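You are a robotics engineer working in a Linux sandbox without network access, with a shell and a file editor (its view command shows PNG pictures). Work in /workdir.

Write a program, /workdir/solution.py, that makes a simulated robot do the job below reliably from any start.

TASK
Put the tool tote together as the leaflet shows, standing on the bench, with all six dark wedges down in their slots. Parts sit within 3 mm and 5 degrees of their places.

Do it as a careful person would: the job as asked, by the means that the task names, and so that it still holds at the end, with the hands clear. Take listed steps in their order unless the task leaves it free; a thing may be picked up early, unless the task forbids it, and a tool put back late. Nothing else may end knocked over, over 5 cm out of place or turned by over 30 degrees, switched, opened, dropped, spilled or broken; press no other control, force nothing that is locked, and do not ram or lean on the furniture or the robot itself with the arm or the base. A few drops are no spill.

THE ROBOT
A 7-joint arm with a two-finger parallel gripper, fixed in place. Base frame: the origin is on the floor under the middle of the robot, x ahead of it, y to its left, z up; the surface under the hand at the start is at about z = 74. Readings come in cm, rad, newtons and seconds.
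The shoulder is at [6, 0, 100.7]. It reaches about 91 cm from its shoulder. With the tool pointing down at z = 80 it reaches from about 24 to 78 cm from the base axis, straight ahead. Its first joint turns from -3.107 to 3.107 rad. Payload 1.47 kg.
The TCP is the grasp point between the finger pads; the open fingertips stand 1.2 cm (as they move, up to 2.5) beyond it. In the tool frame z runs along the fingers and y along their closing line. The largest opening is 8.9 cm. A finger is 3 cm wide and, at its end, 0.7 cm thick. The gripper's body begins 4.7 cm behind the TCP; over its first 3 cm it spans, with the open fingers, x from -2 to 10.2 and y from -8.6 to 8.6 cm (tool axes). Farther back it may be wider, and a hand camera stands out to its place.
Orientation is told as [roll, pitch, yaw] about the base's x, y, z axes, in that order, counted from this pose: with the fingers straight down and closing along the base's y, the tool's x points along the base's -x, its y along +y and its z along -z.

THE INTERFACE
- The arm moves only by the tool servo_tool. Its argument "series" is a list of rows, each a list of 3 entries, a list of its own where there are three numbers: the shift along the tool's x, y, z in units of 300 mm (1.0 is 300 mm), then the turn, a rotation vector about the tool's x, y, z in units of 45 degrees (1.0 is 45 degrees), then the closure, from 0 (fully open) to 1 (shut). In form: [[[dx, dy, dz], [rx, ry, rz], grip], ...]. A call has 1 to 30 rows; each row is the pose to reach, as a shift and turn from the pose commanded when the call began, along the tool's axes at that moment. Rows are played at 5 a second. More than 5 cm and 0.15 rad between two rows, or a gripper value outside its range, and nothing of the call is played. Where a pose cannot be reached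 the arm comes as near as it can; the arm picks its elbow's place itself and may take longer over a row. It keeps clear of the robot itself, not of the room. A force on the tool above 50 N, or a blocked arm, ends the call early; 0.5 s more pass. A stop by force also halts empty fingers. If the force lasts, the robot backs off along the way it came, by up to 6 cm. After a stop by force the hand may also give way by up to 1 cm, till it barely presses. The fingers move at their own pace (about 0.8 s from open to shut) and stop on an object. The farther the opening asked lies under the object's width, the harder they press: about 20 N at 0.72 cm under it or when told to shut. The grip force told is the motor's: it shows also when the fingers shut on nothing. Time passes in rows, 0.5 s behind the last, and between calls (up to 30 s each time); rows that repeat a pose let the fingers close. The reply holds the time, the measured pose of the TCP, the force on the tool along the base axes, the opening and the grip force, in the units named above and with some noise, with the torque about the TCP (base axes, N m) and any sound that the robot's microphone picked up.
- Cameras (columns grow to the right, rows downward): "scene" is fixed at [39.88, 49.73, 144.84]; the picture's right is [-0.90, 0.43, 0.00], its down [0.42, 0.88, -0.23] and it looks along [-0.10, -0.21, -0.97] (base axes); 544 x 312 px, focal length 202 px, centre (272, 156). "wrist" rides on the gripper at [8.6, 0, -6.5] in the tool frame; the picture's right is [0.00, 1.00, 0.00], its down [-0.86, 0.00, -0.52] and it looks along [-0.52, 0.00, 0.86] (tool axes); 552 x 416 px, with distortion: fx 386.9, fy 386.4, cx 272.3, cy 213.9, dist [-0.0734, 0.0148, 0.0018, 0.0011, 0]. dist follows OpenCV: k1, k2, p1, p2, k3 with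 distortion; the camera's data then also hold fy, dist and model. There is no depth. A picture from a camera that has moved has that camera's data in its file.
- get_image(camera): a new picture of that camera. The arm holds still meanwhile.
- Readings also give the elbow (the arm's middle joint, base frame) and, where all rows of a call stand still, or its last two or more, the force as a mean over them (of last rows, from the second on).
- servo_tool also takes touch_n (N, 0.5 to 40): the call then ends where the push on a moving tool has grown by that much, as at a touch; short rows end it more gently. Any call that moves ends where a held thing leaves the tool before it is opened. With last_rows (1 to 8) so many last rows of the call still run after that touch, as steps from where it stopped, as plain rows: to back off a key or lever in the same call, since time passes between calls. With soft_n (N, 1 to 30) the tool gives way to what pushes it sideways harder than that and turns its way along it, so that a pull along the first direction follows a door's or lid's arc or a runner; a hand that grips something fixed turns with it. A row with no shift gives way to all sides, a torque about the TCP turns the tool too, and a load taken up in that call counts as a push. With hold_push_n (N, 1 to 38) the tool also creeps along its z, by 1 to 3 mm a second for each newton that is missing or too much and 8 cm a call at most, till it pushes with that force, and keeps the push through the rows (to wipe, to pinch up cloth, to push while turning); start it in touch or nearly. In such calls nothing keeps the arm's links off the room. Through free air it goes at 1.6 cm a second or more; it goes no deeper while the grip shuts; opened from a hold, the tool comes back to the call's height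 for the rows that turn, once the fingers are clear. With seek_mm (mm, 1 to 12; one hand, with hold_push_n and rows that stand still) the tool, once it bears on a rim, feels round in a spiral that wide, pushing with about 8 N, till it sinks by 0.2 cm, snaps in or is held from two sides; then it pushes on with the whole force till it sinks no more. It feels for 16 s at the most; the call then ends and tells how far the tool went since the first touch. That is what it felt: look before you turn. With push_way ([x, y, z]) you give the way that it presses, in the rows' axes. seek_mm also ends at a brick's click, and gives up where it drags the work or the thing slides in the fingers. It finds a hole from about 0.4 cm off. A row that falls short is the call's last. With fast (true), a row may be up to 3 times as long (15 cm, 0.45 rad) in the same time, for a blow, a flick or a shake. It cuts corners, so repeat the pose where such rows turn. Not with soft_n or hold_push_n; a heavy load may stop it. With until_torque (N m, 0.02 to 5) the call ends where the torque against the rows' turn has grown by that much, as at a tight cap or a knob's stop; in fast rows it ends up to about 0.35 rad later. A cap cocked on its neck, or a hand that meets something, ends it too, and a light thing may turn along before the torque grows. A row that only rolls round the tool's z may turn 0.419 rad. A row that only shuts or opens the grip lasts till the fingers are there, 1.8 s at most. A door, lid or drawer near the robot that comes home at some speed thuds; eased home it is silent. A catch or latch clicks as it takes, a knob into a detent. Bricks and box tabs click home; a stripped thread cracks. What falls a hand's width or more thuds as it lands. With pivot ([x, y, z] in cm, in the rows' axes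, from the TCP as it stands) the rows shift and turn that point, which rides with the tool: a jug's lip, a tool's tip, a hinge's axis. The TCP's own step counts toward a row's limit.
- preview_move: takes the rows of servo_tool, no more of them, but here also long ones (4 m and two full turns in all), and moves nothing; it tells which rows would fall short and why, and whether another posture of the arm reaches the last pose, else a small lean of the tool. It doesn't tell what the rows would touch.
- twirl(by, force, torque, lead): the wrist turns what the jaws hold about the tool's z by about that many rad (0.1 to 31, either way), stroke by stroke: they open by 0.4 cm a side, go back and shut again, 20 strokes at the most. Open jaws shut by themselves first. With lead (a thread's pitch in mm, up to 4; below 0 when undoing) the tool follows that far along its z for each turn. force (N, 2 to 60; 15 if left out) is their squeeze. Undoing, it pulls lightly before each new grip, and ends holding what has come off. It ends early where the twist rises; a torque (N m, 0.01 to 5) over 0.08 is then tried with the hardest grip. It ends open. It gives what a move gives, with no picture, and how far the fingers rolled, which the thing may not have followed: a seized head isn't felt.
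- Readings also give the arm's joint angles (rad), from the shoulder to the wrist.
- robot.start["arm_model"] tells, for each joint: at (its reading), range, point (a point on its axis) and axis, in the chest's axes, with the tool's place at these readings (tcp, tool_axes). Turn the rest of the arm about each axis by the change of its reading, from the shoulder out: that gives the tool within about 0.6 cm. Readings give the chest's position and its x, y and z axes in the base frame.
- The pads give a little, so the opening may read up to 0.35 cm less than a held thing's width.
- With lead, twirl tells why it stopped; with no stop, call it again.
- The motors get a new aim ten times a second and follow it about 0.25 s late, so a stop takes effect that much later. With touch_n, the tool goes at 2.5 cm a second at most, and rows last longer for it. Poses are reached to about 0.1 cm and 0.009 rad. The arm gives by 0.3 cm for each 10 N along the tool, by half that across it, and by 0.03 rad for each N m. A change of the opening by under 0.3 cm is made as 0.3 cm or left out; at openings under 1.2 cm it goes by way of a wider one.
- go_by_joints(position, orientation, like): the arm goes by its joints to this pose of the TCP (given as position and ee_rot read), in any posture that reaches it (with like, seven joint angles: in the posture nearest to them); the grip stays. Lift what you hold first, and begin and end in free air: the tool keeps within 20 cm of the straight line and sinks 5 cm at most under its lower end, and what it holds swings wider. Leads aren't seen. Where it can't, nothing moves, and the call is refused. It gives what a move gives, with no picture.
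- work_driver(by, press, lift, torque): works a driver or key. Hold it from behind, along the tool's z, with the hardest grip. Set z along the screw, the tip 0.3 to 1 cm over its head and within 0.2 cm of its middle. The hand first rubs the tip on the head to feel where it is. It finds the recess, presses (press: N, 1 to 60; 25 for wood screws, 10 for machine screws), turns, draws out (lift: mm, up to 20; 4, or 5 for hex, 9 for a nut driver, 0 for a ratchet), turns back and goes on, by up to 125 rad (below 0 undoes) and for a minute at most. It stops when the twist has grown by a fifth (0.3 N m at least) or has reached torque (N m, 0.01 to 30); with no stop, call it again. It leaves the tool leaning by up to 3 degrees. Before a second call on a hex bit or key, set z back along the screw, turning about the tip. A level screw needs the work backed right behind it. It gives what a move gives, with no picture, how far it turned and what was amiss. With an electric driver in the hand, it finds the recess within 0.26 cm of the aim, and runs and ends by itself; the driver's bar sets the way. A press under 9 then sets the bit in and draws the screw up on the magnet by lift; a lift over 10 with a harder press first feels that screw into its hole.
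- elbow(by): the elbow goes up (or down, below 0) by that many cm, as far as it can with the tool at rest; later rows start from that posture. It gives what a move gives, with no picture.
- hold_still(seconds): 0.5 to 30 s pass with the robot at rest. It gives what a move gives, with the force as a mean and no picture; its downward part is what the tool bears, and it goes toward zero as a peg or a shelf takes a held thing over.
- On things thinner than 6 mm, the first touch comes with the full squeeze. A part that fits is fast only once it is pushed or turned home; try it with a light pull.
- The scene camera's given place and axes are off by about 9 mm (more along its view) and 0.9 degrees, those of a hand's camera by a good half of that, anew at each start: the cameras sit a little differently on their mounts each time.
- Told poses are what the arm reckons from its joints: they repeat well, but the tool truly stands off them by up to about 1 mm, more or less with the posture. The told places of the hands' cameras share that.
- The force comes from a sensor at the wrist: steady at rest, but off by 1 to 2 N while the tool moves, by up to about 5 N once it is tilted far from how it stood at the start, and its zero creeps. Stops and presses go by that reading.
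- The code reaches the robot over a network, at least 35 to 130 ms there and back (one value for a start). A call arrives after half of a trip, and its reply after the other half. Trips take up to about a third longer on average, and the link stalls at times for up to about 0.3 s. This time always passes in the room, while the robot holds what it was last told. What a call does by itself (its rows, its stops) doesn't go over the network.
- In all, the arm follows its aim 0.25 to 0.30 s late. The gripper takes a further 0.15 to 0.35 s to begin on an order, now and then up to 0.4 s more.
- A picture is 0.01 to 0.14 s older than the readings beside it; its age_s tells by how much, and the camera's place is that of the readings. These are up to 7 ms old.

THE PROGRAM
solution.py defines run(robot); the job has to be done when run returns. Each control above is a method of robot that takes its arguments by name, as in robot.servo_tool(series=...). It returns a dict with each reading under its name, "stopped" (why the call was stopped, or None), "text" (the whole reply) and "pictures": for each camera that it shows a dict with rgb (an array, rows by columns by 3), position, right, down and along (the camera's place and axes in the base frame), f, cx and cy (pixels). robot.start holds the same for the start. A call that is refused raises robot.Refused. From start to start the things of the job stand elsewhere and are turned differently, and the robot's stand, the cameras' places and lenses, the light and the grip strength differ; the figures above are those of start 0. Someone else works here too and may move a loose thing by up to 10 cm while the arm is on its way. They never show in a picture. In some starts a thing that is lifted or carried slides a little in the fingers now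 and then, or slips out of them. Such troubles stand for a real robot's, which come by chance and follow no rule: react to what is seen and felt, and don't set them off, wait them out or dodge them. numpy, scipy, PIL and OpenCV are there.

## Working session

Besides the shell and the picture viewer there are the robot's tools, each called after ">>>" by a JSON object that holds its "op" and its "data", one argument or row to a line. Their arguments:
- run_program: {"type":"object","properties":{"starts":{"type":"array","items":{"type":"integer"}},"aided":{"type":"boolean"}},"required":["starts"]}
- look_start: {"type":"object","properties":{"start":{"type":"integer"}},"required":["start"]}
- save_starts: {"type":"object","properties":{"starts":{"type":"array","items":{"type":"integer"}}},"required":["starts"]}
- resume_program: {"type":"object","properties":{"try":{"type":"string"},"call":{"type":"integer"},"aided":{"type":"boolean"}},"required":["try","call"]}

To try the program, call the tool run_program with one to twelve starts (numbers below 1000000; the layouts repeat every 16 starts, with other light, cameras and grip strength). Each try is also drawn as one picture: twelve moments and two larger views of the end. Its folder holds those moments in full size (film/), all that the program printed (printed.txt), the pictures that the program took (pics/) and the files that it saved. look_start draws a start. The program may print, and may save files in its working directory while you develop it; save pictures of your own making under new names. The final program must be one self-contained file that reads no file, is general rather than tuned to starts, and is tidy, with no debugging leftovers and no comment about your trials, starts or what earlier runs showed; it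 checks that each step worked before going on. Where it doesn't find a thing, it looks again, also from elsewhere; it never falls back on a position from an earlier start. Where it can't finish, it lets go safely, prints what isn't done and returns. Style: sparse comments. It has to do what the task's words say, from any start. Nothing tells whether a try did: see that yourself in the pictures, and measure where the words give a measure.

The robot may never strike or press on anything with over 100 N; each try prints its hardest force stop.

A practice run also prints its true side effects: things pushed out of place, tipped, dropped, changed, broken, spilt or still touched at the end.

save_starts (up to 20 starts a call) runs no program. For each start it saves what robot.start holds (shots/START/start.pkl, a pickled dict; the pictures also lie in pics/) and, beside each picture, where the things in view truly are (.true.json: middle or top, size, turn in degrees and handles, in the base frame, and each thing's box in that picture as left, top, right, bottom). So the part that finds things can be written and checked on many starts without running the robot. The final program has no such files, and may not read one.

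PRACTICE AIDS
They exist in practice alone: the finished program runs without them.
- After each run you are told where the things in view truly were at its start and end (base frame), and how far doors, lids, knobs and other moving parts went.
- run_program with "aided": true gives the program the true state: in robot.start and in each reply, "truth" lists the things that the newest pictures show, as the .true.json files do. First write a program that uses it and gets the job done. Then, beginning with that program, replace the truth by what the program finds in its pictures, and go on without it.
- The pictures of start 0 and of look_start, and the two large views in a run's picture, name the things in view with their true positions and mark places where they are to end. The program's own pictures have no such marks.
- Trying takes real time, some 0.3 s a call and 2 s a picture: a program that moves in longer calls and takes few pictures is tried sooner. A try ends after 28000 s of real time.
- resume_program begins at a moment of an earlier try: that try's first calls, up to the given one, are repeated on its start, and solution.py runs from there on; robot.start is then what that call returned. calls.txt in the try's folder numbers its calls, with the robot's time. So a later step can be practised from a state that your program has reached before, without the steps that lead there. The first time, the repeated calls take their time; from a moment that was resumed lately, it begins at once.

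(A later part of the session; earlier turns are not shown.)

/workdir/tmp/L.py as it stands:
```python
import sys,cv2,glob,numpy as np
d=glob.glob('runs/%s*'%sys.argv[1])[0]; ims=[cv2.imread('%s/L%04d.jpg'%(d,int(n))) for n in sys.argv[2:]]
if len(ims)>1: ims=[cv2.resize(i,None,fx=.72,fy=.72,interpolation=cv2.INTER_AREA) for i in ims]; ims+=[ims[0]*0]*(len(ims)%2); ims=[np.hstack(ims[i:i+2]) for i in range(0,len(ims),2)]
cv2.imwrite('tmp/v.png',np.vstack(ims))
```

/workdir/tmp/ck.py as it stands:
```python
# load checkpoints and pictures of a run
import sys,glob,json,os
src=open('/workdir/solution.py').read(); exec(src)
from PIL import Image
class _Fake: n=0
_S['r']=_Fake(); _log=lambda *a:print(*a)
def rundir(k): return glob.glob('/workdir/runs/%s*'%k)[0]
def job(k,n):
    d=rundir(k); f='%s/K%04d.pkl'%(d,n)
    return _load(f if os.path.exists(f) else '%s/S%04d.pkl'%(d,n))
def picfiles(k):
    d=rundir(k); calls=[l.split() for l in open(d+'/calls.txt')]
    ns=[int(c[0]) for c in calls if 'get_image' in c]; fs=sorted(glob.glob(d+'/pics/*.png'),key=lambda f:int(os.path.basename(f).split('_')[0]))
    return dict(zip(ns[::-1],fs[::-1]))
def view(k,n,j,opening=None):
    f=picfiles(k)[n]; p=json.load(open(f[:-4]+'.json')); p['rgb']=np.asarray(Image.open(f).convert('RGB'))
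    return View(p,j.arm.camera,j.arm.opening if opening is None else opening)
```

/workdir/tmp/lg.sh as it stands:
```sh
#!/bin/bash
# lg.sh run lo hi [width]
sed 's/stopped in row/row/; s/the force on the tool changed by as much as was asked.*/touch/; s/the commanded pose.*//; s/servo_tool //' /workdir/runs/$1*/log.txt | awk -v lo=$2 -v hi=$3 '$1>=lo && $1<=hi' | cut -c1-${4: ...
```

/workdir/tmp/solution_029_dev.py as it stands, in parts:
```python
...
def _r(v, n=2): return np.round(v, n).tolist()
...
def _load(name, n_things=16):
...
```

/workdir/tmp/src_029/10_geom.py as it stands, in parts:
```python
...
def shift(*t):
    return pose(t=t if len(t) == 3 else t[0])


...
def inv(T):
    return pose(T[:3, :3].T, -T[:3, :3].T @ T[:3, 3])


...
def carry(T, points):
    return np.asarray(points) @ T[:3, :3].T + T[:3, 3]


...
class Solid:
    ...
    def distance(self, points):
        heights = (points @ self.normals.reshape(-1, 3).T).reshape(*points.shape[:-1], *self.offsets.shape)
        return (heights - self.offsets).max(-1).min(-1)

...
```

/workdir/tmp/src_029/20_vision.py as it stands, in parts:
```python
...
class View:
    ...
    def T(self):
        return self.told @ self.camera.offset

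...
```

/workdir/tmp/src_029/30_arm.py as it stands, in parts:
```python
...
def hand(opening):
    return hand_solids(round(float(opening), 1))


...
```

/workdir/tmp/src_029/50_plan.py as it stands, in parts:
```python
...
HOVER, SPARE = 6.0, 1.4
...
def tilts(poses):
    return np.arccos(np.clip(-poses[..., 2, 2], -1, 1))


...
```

```bash
cd /workdir && bash tmp/lg.sh 029_start251 836 935 170; sed -n '148,153p;167,172p;202,205p' runs/029_start255/calls.txt; sed -n '73,78p' runs/029_start238/calls.txt; grep -n "def finger_blocks" -B6 -A12 src/*.py | cut -d- -f3- ; sed -n 1,40p tmp/dev.py
```

```text
 836   creep False steps 9 of 1.3 F [-0.7, -0.6, -0.7, -0.7, -0.7, -0.8, -0.8, -0.5, 0.9, 3.6]
 839 look  tote 0.81/453 [41.32, 33.17, 73.83] [0.0, 0.0] 
 839 check True False [0.14, 0.01, 0.0] [0.0, -0.0, -0.0]
 839 == next wedge done 12 clock 1590.6 cpu 159
 839 take wedge [28.3, 45.7, 74.4] G [-2.23, 0.0, 2.91] tilt 0.13 w 2.4 goal [48.5, 47.0, 74.4]
 844 look  tote 0.76/93 [41.38, 33.08, 73.85] [0.0, 0.0] 
 845   ! row 3: touch
 846 TROUBLE the fingers met something
 846 == next wedge done 12 clock 1615.6 cpu 164
 846 find wedge [28.4, 45.8, 74.4]
 855   cand [(0.85, 111, [28.4, 45.8, 74.5], [-1.0, 0.0, 0.0]), (0.85, 111, [28.4, 45.8, 74.5], [-1.0, 0.0, 0.0]), (0.85, 111, [28.4, 45.8, 74.5], [-1.0, 0.0, -0.0])] cpu
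 855   found [28.4, 45.8, 74.5] up [-1.0, 0.01, -0.0]
 855   lengthwise -2.58 0.07 0.13
 855 check False False [-0.17, -0.03, 0.0] [0.0, 0.001, 0.002]
 855 push 0.17
 860 look  bar left 0.21 tote 0.65/287 [41.31, 33.16, 73.86] [0.001, -0.0] 
 860 check True False [-0.1, -0.03, 0.0] [-0.0, 0.0, 0.001]
 863 look  bar left -0.06 tote 0.64/298 [41.34, 33.1, 73.87] [0.0, 0.0] 
 863 check True False [-0.12, -0.02, 0.0] [-0.0, 0.0, 0.001]
 866 look  bar left 0.05 tote 0.63/297 [41.31, 33.14, 73.86] [0.001, -0.0] 
 866 check True False [-0.12, -0.02, 0.0] [-0.0, 0.0, 0.001]
 869 look  bar left 0.06 tote 0.69/319 [41.32, 33.15, 73.87] [0.0, 0.0] 
 869 check False True [-0.06, -0.02, 0.0] [-0.0, 0.0, 0.002]
 870 == next handle bar done 11 clock 1679.6 cpu 185
 870 find handle bar [41.4, 33.1, 88.1]
 878   cand [(0.79, 463, [41.5, 33.0, 88.0], [0.0, -0.0, 1.0]), (0.79, 462, [41.5, 33.0, 88.0], [0.0, -0.0, 1.0]), (0.79, 463, [41.5, 33.0, 88.0], [0.0, -0.0, 1.0])] cpu 
 878   found [41.5, 33.0, 88.0] up [0.0, -0.0, 1.0]
 878 push 0.11
 883 look  bar left -0.06 tote 0.67/298 [41.31, 33.13, 73.87] [0.0, 0.0] 
 883 check True False [-0.05, -0.03, 0.0] [-0.0, 0.0, -0.0]
 884 == next wedge done 12 clock 1724.7 cpu 196
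 884 take wedge [28.4, 45.7, 74.5] G [-2.23, 0.0, 2.91] tilt 0.13 w 2.4 goal [51.5, 42.5, 74.4]
 887 look  tote 0.80/97 [41.41, 33.06, 73.87] [-0.0, 0.0] 
 888   ! row 3: touch
 889 TROUBLE the fingers met something
 889 == next wedge done 12 clock 1742.0 cpu 199
 889 find wedge [28.4, 45.7, 74.5]
 897   cand [(0.83, 111, [28.4, 45.8, 74.4], [-1.0, 0.0, 0.0]), (0.83, 111, [28.4, 45.8, 74.4], [-1.0, 0.0, -0.0]), (0.83, 112, [28.4, 45.8, 74.5], [-1.0, 0.0, -0.0])] cp
 897   found [28.4, 45.8, 74.5] up [-1.0, 0.01, -0.01]
 897   lengthwise -2.57 0.06 0.11
 897 check True False [-0.06, -0.01, 0.0] [-0.0, 0.0, 0.001]
 897 take wedge [28.4, 45.8, 74.5] G [-2.38, 0.0, 2.52] tilt 0.52 w 2.4 goal [54.5, 41.0, 74.4]
 900 look  tote 0.78/123 [41.39, 33.05, 73.9] [-0.0, -0.0] 
 903 look held 0.77/99 d[-0.06, 0.01, 0.06] r[0.001, -0.002, 0.0] tote 0.78/60 [41.37, 33.11, 73.91] [-0.0, -0.0] 
 903   opening 2.4
 903 set_down
 903   route low 58 2 top 5.9
 909 look held 0.87/98 d[-0.06, 0.01, 0.05] r[0.0, 0.002, -0.0] tote 0.59/20 [41.37, 33.11, 73.85] [0.0, 0.0] 
 915   creep False steps 4 of 2.5 F [-0.6, -0.6, -0.6, -0.8, 0.3]
 918 look  tote 0.31/50 [41.37, 33.11, 73.85] [-0.022, -0.022] 
 918 == next wedge done 12 clock 1820.2 cpu 216
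 918 take wedge [53.0, 42.7, 74.4] G [-2.4, 0.0, 3.55] tilt 0.52 w 2.4 goal [48.5, 47.0, 73.8]
 922 look  tote 0.40/39 [41.37, 33.11, 73.85] [0.0, 0.0] 
 925 look held 0.71/89 d[-0.21, -0.0, 0.11] r[0.0, -0.001, -0.0] tote 0.25/22 [41.37, 33.11, 73.85] [0.0, 0.0] 
 925   opening 2.4
 925 set_down
 925   route low 53 2 top 2.5
 930 look held 0.88/90 d[-0.26, -0.01, 0.12] r[-0.0, 0.005, 0.0] tote 0.38/15 [41.37, 33.11, 73.85] [-0.0, -0.0] 
148 360.2 s get_image
149 364.0 s servo_tool
150 365.8 s servo_tool
151 367.4 s servo_tool
152 369.2 s servo_tool
153 375.0 s servo_tool
167 418.5 s get_image
168 422.2 s servo_tool
169 424.2 s servo_tool
170 425.8 s servo_tool
171 427.6 s servo_tool
172 433.4 s servo_tool
202 516.2 s get_image
203 519.6 s servo_tool
204 521.5 s servo_tool
205 521.5 s get_image
73 186.2 s get_image
74 189.7 s servo_tool
75 191.6 s servo_tool
76 193.0 s servo_tool
77 194.9 s servo_tool
78 200.7 s servo_tool


def tip_reach(opening):
    return np.interp(opening, [0, 1.2, 2.7, 4.5, 6.7, 8.9], [2.45, 2.42, 2.36, 2.2, 1.8, 1.2])


src/20_vision.py:29:def finger_blocks(opening, margin=0.0):
    y, tip, m = opening / 2, tip_reach(opening), margin
    return np.array(mirrored([box(-1.5 - m, 1.5 + m, y - m / 3, y + 0.75 + m, tip - 1.9, tip + m),
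                              box(-1.5 - m, 1.5 + m, y - m / 3, y + 1.35 + m, -4.7, tip - 1.8 + m)], Y))


def sample(image, uv):
    flat = np.asarray(uv, np.float32).reshape(-1, 2)
    pad = -len(flat) % 512
    grid = np.r_[flat, np.zeros((pad, 2), np.float32)].reshape(-1, 512, 2)
    out = cv2.remap(image, grid, None, cv2.INTER_LINEAR, borderMode=cv2.BORDER_REPLICATE)
    return out.reshape(-1, *image.shape[2:])[:len(flat)].reshape(*uv.shape[:-1], *image.shape[2:])



# ======== dev wrapper
import pickle, os, time, traceback
RESUME = None
STOP_AFTER = None
MAX_TROUBLE = 2
#DEVCONF
class _R:
    def __init__(s, robot): s.robot, s.start, s.n, s.Refused = robot, robot.start, 0, robot.Refused
    def __getattr__(s, name):
        f = getattr(s.robot, name)
        def g(**k):
            s.n += 1
            o = f(**k)
            if name != 'get_image' and (o['stopped'] or 'out of reach' in o['text'] or 'sound' in o['text'].lower()):
                _log('  !', name, o['stopped'], [l for l in o['text'].split('\n') if 'reach' in l or 'ound' in l])
            return o
        return g
_LOG = []
_S = {'job': None, 'pic': 0, 'r': None}
def _log(*a):
    with open('log.txt', 'a') as f: f.write('%4d %s\n' % (_S['r'].n, ' '.join(str(x) for x in a).replace('np.float64', '')))
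def _r(v, n=2): return np.round(v, n).tolist()
SH = {s.name: s for s in (BOTTOM, END, SIDE, DIVIDER, HANDLE, WEDGE, STAND, LEAFLET)}
class _P(pickle.Pickler):
    def persistent_id(s, o): return o.name if isinstance(o, Shape) else 'robot' if isinstance(o, _R) else None
class _U(pickle.Unpickler):
    def persistent_load(s, i): return _S['r'] if i == 'robot' else SH[i]
    def find_class(s, m, n): return globals()[n] if n in ('Job', 'Arm', 'Thing', 'Seat', 'Camera', 'View', 'Plan', 'Chart') else super().find_class(m, n)
def _state(o): return {k: v for k, v in o.__dict__.items()}
def _save(name):
    j = _S['job']; d = _state(j); a = _state(j.arm); a['reply'] = {k: v for k, v in a['reply'].items() if k != 'pictures'}
    a['camera'] = _state(a['camera']); d['arm'] = a; d['skyline'] = None
    objs = j.things + [s for st in j.steps for s in st]
    class P(_P):
        def persistent_id(s, o):
            if isinstance(o, (Thing, Seat)): return 'obj%d' % objs.index(o)
            return _P.persistent_id(s, o)
    P(open(name, 'wb')).dump((d, [_state(o) for o in objs]))
```

```bash
cd /workdir && cat > tmp/b15.py <<'EOF'
exec(open('/workdir/tmp/ck.py').read())
_log=lambda *a:0
for k,n in ('029_start255',152),('029_start255',171),('029_start255',189),('029_start238',77):
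    j=_load(rundir(k)+'/S%04d.pkl'%n); T=j.arm.T@shift(0,0,HOVER)
    print(k,n,'tilt',_r(tilts(T)),_r(T[:3,3]),j.level)
    for op in 3.8,3.1,2.4:
      for t in j.things:
        for nm,sol in zip(('fing','body'),hand(op)):
            P=carry(inv(T)@t.T,t.shape.skin); d=sol.distance(P)
            if d.min()<1.0: print('  ',op,t.shape.name,nm,_r(d.min()),'at tool',_r(P[d.argmin()]))
      print('   lowest',_r(carry(T,hand(op)[0].hull)[:,2].min()))
EOF
export OMP_NUM_THREADS=1; python3 tmp/b15.py
```

```text
029_start255 152 tilt 0.0 [37.81, 50.14, 76.45] 73.89302833475362
   3.8 bottom fing 0.35 at tool [-1.3, 1.55, -0.04]
   3.8 wedge fing 0.7 at tool [1.0, -1.2, 2.55]
   lowest 74.19
   3.1 bottom fing -0.0 at tool [-1.3, 1.55, -0.04]
   3.1 wedge fing 0.35 at tool [1.0, -1.2, 2.55]
   lowest 74.13
   2.4 bottom fing -0.2 at tool [-1.3, 1.55, -1.44]
   2.4 wedge fing -0.0 at tool [1.0, -1.2, 1.95]
   lowest 74.08
029_start255 171 tilt 0.0 [37.82, 50.13, 76.47] 73.89302833475362
   3.8 bottom fing 0.37 at tool [-0.93, -1.53, -0.04]
   3.8 wedge fing 0.7 at tool [-1.0, 1.2, 2.55]
   lowest 74.2
   3.1 bottom fing 0.02 at tool [-0.93, -1.53, -0.04]
   3.1 wedge fing 0.35 at tool [-1.0, 1.2, 2.55]
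   lowest 74.14
   2.4 bottom fing -0.33 at tool [-0.93, -1.53, -0.04]
   2.4 wedge fing -0.0 at tool [-1.0, 1.2, 1.35]
   lowest 74.09
029_start255 189 tilt 0.13 [37.93, 49.94, 76.66] 73.89302833475362
   3.8 bottom fing 0.28 at tool [1.7, -1.62, -0.33]
   3.8 wedge fing 0.7 at tool [-1.51, -1.2, 1.37]
   lowest 74.22
   3.1 bottom fing 0.11 at tool [1.61, -1.62, 0.36]
   3.1 wedge fing 0.35 at tool [-1.51, -1.2, 1.37]
   lowest 74.16
   2.4 bottom fing -0.24 at tool [0.58, 1.44, 0.22]
   2.4 wedge fing -0.0 at tool [-0.85, -1.2, 1.46]
   lowest 74.11
029_start238 77 tilt 0.4 [44.73, 9.92, 78.53] 73.86964024514045
   3.8 key stand fing 0.42 at tool [1.91, -1.6, 2.68]
   3.8 wedge fing 0.39 at tool [1.2, 1.51, 2.0]
   lowest 75.41
   3.1 key stand fing 0.32 at tool [1.51, -1.23, 2.52]
   3.1 wedge fing 0.04 at tool [1.2, 1.51, 2.0]
   lowest 75.49
   2.4 key stand fing 0.15 at tool [1.51, -1.23, 2.52]
   2.4 wedge fing -0.31 at tool [0.0, 1.51, 2.0]
   lowest 75.58
```

```bash
cd /workdir && grep -n "in_the_way_of\|stays_at_hand" src/*.py tmp/dev.py tmp/t10.py tmp/t11.py; bash tmp/lg.sh 029_start248 425 545 190; bash tmp/lg.sh 029_start252 80 135 200
```

```text
src/50_plan.py:181:    def in_the_way_of(self, grip, width, fixed):
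src/50_plan.py:263:            here = None if there is None else self.in_the_way_of(thing.T @ twin @ G, width, [thing, *self.tote()])
src/50_plan.py:269:    def stays_at_hand(self, shape, T, grips):
src/50_plan.py:274:        return any(self.in_the_way_of(poses[k], widths[k] + 1, fixed) is not None
src/50_plan.py:337:            if self.in_the_way_of(spots[k] @ G, width, self.tote()) in (set(), {thing}):
src/50_plan.py:357:                    here = self.in_the_way_of(thing.T @ G @ skew, width, [thing, *staying, *self.tote()])
src/50_plan.py:434:                    here = self.in_the_way_of(bottom.T @ G, width, [bottom, *hemmed])
src/60_job.py:440:                    and not self.stays_at_hand(thing.shape, thing.T, grips)):
 427 look held 0.90/130 d[-0.09, -0.0, 2.34] r[-0.002, 0.002, 0.002] left -1.48 miss [[172.9, 85.1, -0.2], [186.2, 86.1, 0.2]] rot [-0.004, 0.005, 0.124] tote 0.70/32 [51.77, 41.04, 73.92]  
 434   creep False steps 5 of 2.5 F [0.4, 0.2, 0.1, 0.1, 0.3, 1.0]
 437 look  tote 0.84/74 [51.8, 41.01, 73.91]  
 437 == next divider done 8 clock 848.5 cpu 101
 437 take divider [32.1, 52.9, 75.9] G [-0.0, 0.0, 2.85] tilt 0.0 w 1.2 goal 0.0
 440 look  tote 0.91/37 [51.8, 41.01, 73.92]  
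 443 look held 0.94/128 d[0.02, 0.01, -0.07] r[0.001, 0.003, 0.001] tote 0.00/0 [51.8, 41.01, 73.92]  
 443   opening 1.2
 443   route low 39 4 top 12.0
 445   ! row 14: the held thing left the tool; 
 447 TROUBLE the divider slipped out
 447 == next divider done 8 clock 866.6 cpu 102
 447 find divider [29.5, 42.2, 75.9]
 455   cand [(0.88, 168, [28.9, 44.1, 76.0], [0.0, 0.0, 1.0]), (0.87, 163, [28.9, 44.1, 76.0], [0.0, 0.0, 1.0]), (0.87, 163, [28.9, 44.1, 76.0], [-0.0, 0.0, 1.0])] cpu 103
 455   found [28.9, 44.1, 76.0] up [0.0, 0.0, 1.0]
 455 take divider [28.9, 44.1, 76.0] G [-0.0, 0.0, 2.85] tilt 0.0 w 1.2 goal 0.0
 459 look  tote 0.00/0 [51.74, 41.08, 73.92]  
 462 look held 0.92/126 d[-0.03, 0.02, -0.02] r[0.001, 0.003, -0.0] tote 0.00/0 [51.74, 41.08, 73.92]  
 462   opening 1.2
 462   route low 31 4 top 12.0
 466 look held 0.94/126 d[-0.03, 0.01, -0.02] r[0.002, 0.003, -0.001] left 7.78 miss [[-5.0, 6.1, 0.1], [-5.1, 6.1, -0.1]] rot [0.002, -0.001, -0.002] tote 0.86/476 [51.74, 41.05, 73.95]  
 466   route short 0 3 top 10.9
 468 look held 0.93/126 d[-0.03, 0.01, -0.02] r[0.001, 0.003, -0.0] left 4.86 miss [[-4.4, -0.1, 0.1], [-4.6, -0.1, -0.1]] rot [0.002, -0.0, -0.002] tote 0.88/374 [51.74, 41.05, 73.95]  
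 468 align 4.0 0
 470 look held 0.96/126 d[-0.03, 0.01, -0.02] r[0.001, 0.003, -0.0] left 4.60 miss [[0.5, -1.6, -3.0], [0.5, -1.4, 3.1]] rot [-0.056, -0.002, -0.0] tote 0.90/346 [51.74, 41.05, 73.94]  
 472 look held 0.95/126 d[-0.03, 0.01, -0.02] r[0.001, 0.003, -0.0] left 4.59 miss [[0.6, -1.7, -2.8], [0.2, -1.6, 2.9]] rot [-0.054, -0.001, -0.004] tote 0.90/342 [51.76, 41.06, 73.96]  
 474 look held 0.94/126 d[-0.03, 0.01, -0.02] r[0.001, 0.003, -0.0] left 4.61 miss [[-0.2, -1.2, -3.1], [-0.1, -1.0, 3.2]] rot [-0.059, 0.002, 0.001] tote 0.91/351 [51.74, 41.05, 73.95]  
 482   creep True steps 7 of 0.67 F [0.0, 0.2, 0.4, 0.2, 0.3, 0.3, 0.3, 0.4]
 486   creep False steps 3 of 0.4 F [0.1, 0.1, 0.7, 2.3]
 492   creep True steps 5 of 0.54 F [0.1, 1.2, 1.3, 1.0, 1.7, 1.6]
 494 look held 0.97/120 d[-0.03, 0.01, -0.03] r[0.0, 0.003, -0.0] left 3.66 miss [[0.3, -0.3, 0.2], [-0.9, -0.3, -0.2]] rot [0.004, 0.003, -0.012] tote 0.85/257 [51.62, 40.97, 73.93]  
 494 advance 0.3
 496 look held 0.96/88 d[-0.03, 0.01, -0.03] r[0.0, 0.003, -0.0] left 1.73 miss [[0.2, -0.7, 0.1], [-1.1, -0.7, -0.1]] rot [0.002, 0.003, -0.013] tote 0.89/181 [51.58, 40.96, 73.92]  
 498 look held 0.93/64 d[-0.03, 0.01, -0.02] r[0.0, 0.003, -0.0] left 0.22 miss [[0.4, -0.3, 0.1], [-0.9, -0.3, -0.1]] rot [0.002, 0.003, -0.012] tote 0.89/152 [51.61, 40.98, 73.93]  
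 503   creep False steps 4 of 0.7 F [0.1, 0.0, 0.4, 2.1, 4.4]
 506 look  tote 0.81/387 [51.62, 40.96, 73.93]  
 506 check True False [-0.02, 0.08, -0.0] [0.0, -0.001, 0.005]
 506 == next divider done 9 clock 972.1 cpu 109
 506 take divider [70.5, -0.1, 75.9] G [-0.0, 0.0, 2.85] tilt 0.0 w 1.2 goal 0.0
 510 look  tote 0.00/0 [51.62, 40.96, 73.92]  
 513 look held 0.94/126 d[-0.05, 0.01, -0.02] r[0.001, -0.003, 0.001] tote 0.00/0 [51.62, 40.96, 73.92]  
 513   opening 1.2
 513   route low 65 3 top 12.6
 518 look held 0.12/126 d[-0.05, 0.01, -0.02] r[0.001, -0.003, 0.001] left 7.77 miss [[5.2, 5.9, 0.2], [4.6, 5.9, -0.2]] rot [0.003, 0.003, -0.005] tote 0.75/498 [51.63, 40.99, 73.93]  
 518   route short 0 3 top 10.8
 519   ! row 3: touch
 521 TROUBLE stopped on the way
 522 look held 0.96/163 d[2.1, 0.01, 2.6] r[0.005, 0.27, -0.001] left 5.79 miss [[7.0, -25.8, -13.9], [5.1, -21.7, 15.4]] rot [-0.277, -0.006, -0.017] tote 0.80/480 [51.84, 41.05, 73.95]  
 522 set_down
 522   route low 45 2 top 12.0
 527 look held 0.79/117 d[2.12, 0.01, 2.81] r[-0.003, 0.228, 0.002] left -1.67 miss [[246.0, 84.9, 2.5], [257.7, 85.7, -2.5]] rot [0.047, 0.013, 0.11] tote 0.74/9 [51.84, 41.05, 73.92]  
 534   creep False steps 5 of 2.5 F [0.4, 0.4, 0.1, 0.2, 0.3, 1.9]
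 537 look  tote 0.73/45 [51.84, 41.05, 73.92]  
 537 == next divider done 9 clock 1043.3 cpu 113
 537 take divider [32.0, 53.0, 75.9] G [-0.0, 0.0, 2.85] tilt 0.0 w 1.2 goal 0.0
 539 look  tote 0.78/33 [51.84, 41.05, 73.92]  
 542 look held 0.94/128 d[0.02, 0.01, -0.01] r[-0.002, -0.002, 0.001] tote 0.00/0 [51.84, 41.05, 73.92]  
 542   opening 1.2
 542   route low 42 4 top 12.0
  83   creep False steps 2 of 0.7 F [10.6, 11.4, 13.0]
  84 look held 0.11/308 d[0.07, 0.01, -0.12] r[0.001, 0.001, 0.002] left 4.45 miss [[0.0, -4.5, 11.3], [-0.0, -4.5, 10.7]] rot [-0.011, -0.013, 0.001] tote 0.89/104 [44.87, 37.08, 73.94]  
  87   creep False steps 1 of 0.7 F [8.5, 10.7]
  88 look held 0.13/288 d[0.07, 0.01, -0.12] r[0.001, 0.001, 0.002] left 4.57 miss [[0.1, -3.1, 10.6], [-0.1, -3.1, 10.0]] rot [-0.012, -0.009, 0.004] tote 0.89/107 [44.9, 37.09, 73.93]  
  93   creep False steps 3 of 0.7 F [9.4, 10.7, 10.9, 13.5]
  94 look held 0.29/280 d[0.07, 0.01, -0.12] r[0.001, 0.001, 0.002] left 4.67 miss [[0.2, -2.2, 9.6], [-0.2, -2.2, 9.2]] rot [-0.009, -0.011, 0.009] tote 0.88/110 [44.89, 37.13, 73.94]  
 110   creep True steps 15 of 1.47 F [2.9, 3.1, 3.3, 3.3, 3.2, 3.1, 3.1, 3.1, 3.0, 2.9, 3.1, 2.8, 2.8, 2.8, 2.6, 2.6]
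 111 look held 0.11/315 d[0.07, 0.01, -0.12] r[0.001, 0.001, 0.002] left 3.22 miss [[0.2, -2.4, 8.9], [-0.2, -2.4, 8.4]] rot [-0.01, -0.016, 0.008] tote 0.91/88 [44.91, 37.12, 73.94]  
 111 advance 0.3
 111 withdraw
 112 TROUBLE the end sticks
 113 look held 0.80/302 d[-0.05, 0.01, 0.5] r[0.006, -0.012, 0.003] left 5.47 miss [[0.1, 1.0, 0.9], [-0.1, 1.0, 1.3]] rot [0.007, -0.003, 0.004] tote 0.89/111 [44.89, 37.1, 73.93]  
 113 set_down
 113   route short 0 4 top 2.5
 115 look held 0.87/302 d[-0.05, 0.01, 0.51] r[0.005, -0.007, 0.003] left 5.38 miss [[0.0, 2.0, 24.5], [-0.0, 2.0, 24.5]] rot [-0.001, 0.002, 0.002] tote 0.87/107 [44.93, 37.09, 73.94]  
 121   creep False steps 4 of 2.5 F [-1.6, -1.6, -1.5, -1.5, -0.7]
 124 look  tote 0.85/102 [44.92, 37.11, 73.95]  
 124 == next end done 0 clock 247.1 cpu 58
 124 take end [36.0, 50.5, 82.2] G [0.0, 0.0, 16.65] tilt 0.0 w 1.4 goal 0.0
 127 look  tote 0.84/101 [44.92, 37.09, 73.95]  
 130 look held 0.89/303 d[-0.04, 0.01, 0.03] r[0.003, 0.005, 0.002] tote 0.87/112 [44.89, 37.09, 73.93]  
 130   opening 1.4
 130   route short 0 3 top 2.1
 131 look held 0.88/303 d[-0.04, 0.01, 0.03] r[0.003, 0.005, 0.003] left 5.41 miss [[0.1, 1.2, 0.5], [-0.1, 1.2, 0.5]] rot [-0.001, -0.003, 0.003] tote 0.88/113 [44.89, 37.09, 73.93]  
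 131   route short 0 3 top 2.1
 133 look held 0.83/298 d[-0.05, 0.01, 0.04] r[0.001, 0.005, 0.002] left 5.86 miss [[0.1, 0.2, 20.9], [-0.1, 0.2, 20.9]] rot [0.0, -0.001, 0.003] tote 0.88/108 [44.93, 37.11, 73.93]  
 133 align 4.0 0
```

```bash
cd /workdir && bash tmp/lg.sh 029_start252 66 84 200; ls runs/029_start252/K00* runs/029_start248/K05* 2>/dev/null | head; python3 tmp/L.py 029_start252 78 84 113; grep -h "look held" runs/029_*/log.txt | awk '{split($4,a,"/"); if (a[1]<0.4) print $1,$4,$NF}' | wc -l; for d in runs/029_*; do grep "look held" $d/log.txt | awk -v d=${d: -3} '{split($4,a,"/"); if (a[1]<0.4) printf "%s@%s:%s ", d,$1,$4}'; done
```

```text
  66 look held 0.09/283 d[0.07, 0.01, -0.12] r[0.001, 0.001, 0.002] left 4.48 miss [[-0.1, -7.4, 17.1], [0.1, -7.4, 15.9]] rot [-0.023, -0.011, -0.005] tote 0.88/101 [44.88, 37.1, 73.95]  
  69   creep False steps 1 of 0.7 F [14.9, 17.0]
  70 look held 0.09/288 d[0.07, 0.01, -0.12] r[0.001, 0.001, 0.002] left 4.33 miss [[-0.1, -6.3, 15.5], [0.1, -6.3, 14.7]] rot [-0.016, -0.002, -0.004] tote 0.90/102 [44.91, 37.11, 73.93]  
  73   creep False steps 1 of 0.7 F [13.4, 15.4]
  74 look held 0.10/288 d[0.07, 0.01, -0.12] r[0.001, 0.001, 0.002] left 4.41 miss [[0.0, -5.4, 14.0], [-0.0, -5.4, 13.2]] rot [-0.014, -0.009, 0.001] tote 0.86/102 [44.91, 37.09, 73.94]  
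  78   creep False steps 2 of 0.7 F [12.0, 12.2, 14.4]
  79 look held 0.10/310 d[0.07, 0.01, -0.12] r[0.001, 0.001, 0.002] left 4.42 miss [[0.1, -4.4, 12.5], [-0.1, -4.4, 12.1]] rot [-0.007, -0.009, 0.003] tote 0.86/103 [44.9, 37.09, 73.93]  
  83   creep False steps 2 of 0.7 F [10.6, 11.4, 13.0]
  84 look held 0.11/308 d[0.07, 0.01, -0.12] r[0.001, 0.001, 0.002] left 4.45 miss [[0.0, -4.5, 11.3], [-0.0, -4.5, 10.7]] rot [-0.011, -0.013, 0.001] tote 0.89/104 [44.87, 37.08, 73.94]  
runs/029_start248/K0506.pkl
runs/029_start248/K0510.pkl
runs/029_start248/K0513.pkl
runs/029_start248/K0518.pkl
runs/029_start248/K0522.pkl
runs/029_start248/K0527.pkl
runs/029_start248/K0537.pkl
runs/029_start248/K0539.pkl
runs/029_start248/K0542.pkl
runs/029_start248/K0546.pkl
21
238@349:0.36/17 238@410:0.34/43 240@227:0.26/59 240@234:0.36/45 248@518:0.12/126 249@279:0.38/27 251@276:0.37/76 251@298:0.36/83 251@309:0.32/84 252@59:0.18/302 252@61:0.17/302 252@66:0.09/283 252@70:0.09/288 252@74:0.10/288 252@79:0.10/310 252@84:0.11/308 252@88:0.13/288 252@94:0.29/280 252@111:0.11/315 252@246:0.38/42 255@205:0.00/0 [ WARN:0@0.010] global loadsave.cpp:275 findDecoder imread_('runs/029_start252/L0078.jpg'): can't open/read file: check file path/integrity
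Traceback (most recent call last):
  File "/workdir/tmp/L.py", line 3, in <module>
    if len(ims)>1: ims=[cv2.resize(i,None,fx=.72,fy=.72,interpolation=cv2.INTER_AREA) for i in ims]; ims+=[ims[0]*0]*(len(ims)%2); ims=[np.hstack(ims[i:i+2]) for i in range(0,len(ims),2)]
                        ~~~~~~~~~~^^^^^^^^^^^^^^^^^^^^^^^^^^^^^^^^^^^^^^^^^^^^^^^^^^^
cv2.error: OpenCV(4.12.0) /io/opencv/modules/imgproc/src/resize.cpp:4208: error: (-215:Assertion failed) !ssize.empty() in function 'resize'
```

View /workdir/tmp/v.png

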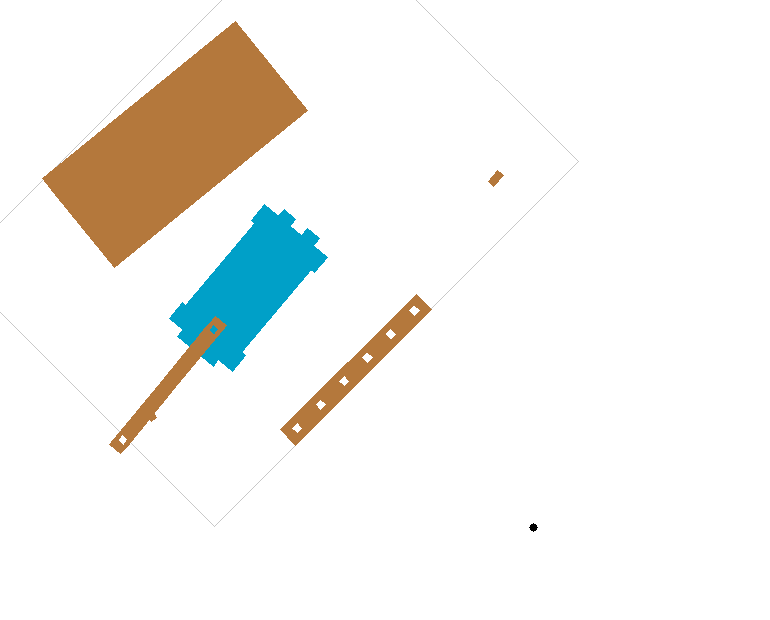

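```bash
cd /workdir; ls; wc -l src/*; cat build.sh dev.sh
```

```text
build.sh
dev.sh
pics
runs
shots
solution.py
src
start0
tmp
   265 src/10_geom.py
   416 src/20_vision.py
   184 src/30_arm.py
   264 src/40_bench.py
   327 src/45_lookout.py
   440 src/50_plan.py
   567 src/60_job.py
    74 src/x_base.py
  2537 total
#!/bin/bash
cd /workdir; cat src/[1-9]*.py > solution.py; cp solution.py tmp/sol.py
for f in "$@"; do cat $f >> solution.py; done
#!/bin/bash
# dev.sh "python config"
cd /workdir; sed "s|^#DEVCONF|$1|" tmp/dev.py > tmp/dev_built.py; ./build.sh tmp/dev_built.py; python3 -c "import ast;ast.parse(open('solution.py').read())"
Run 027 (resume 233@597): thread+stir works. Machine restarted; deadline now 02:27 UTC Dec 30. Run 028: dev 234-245
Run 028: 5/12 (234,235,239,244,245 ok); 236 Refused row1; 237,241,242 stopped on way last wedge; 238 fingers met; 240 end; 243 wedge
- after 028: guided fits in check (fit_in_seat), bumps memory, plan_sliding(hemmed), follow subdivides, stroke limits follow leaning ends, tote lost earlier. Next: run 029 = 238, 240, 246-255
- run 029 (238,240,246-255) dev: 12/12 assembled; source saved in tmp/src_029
```

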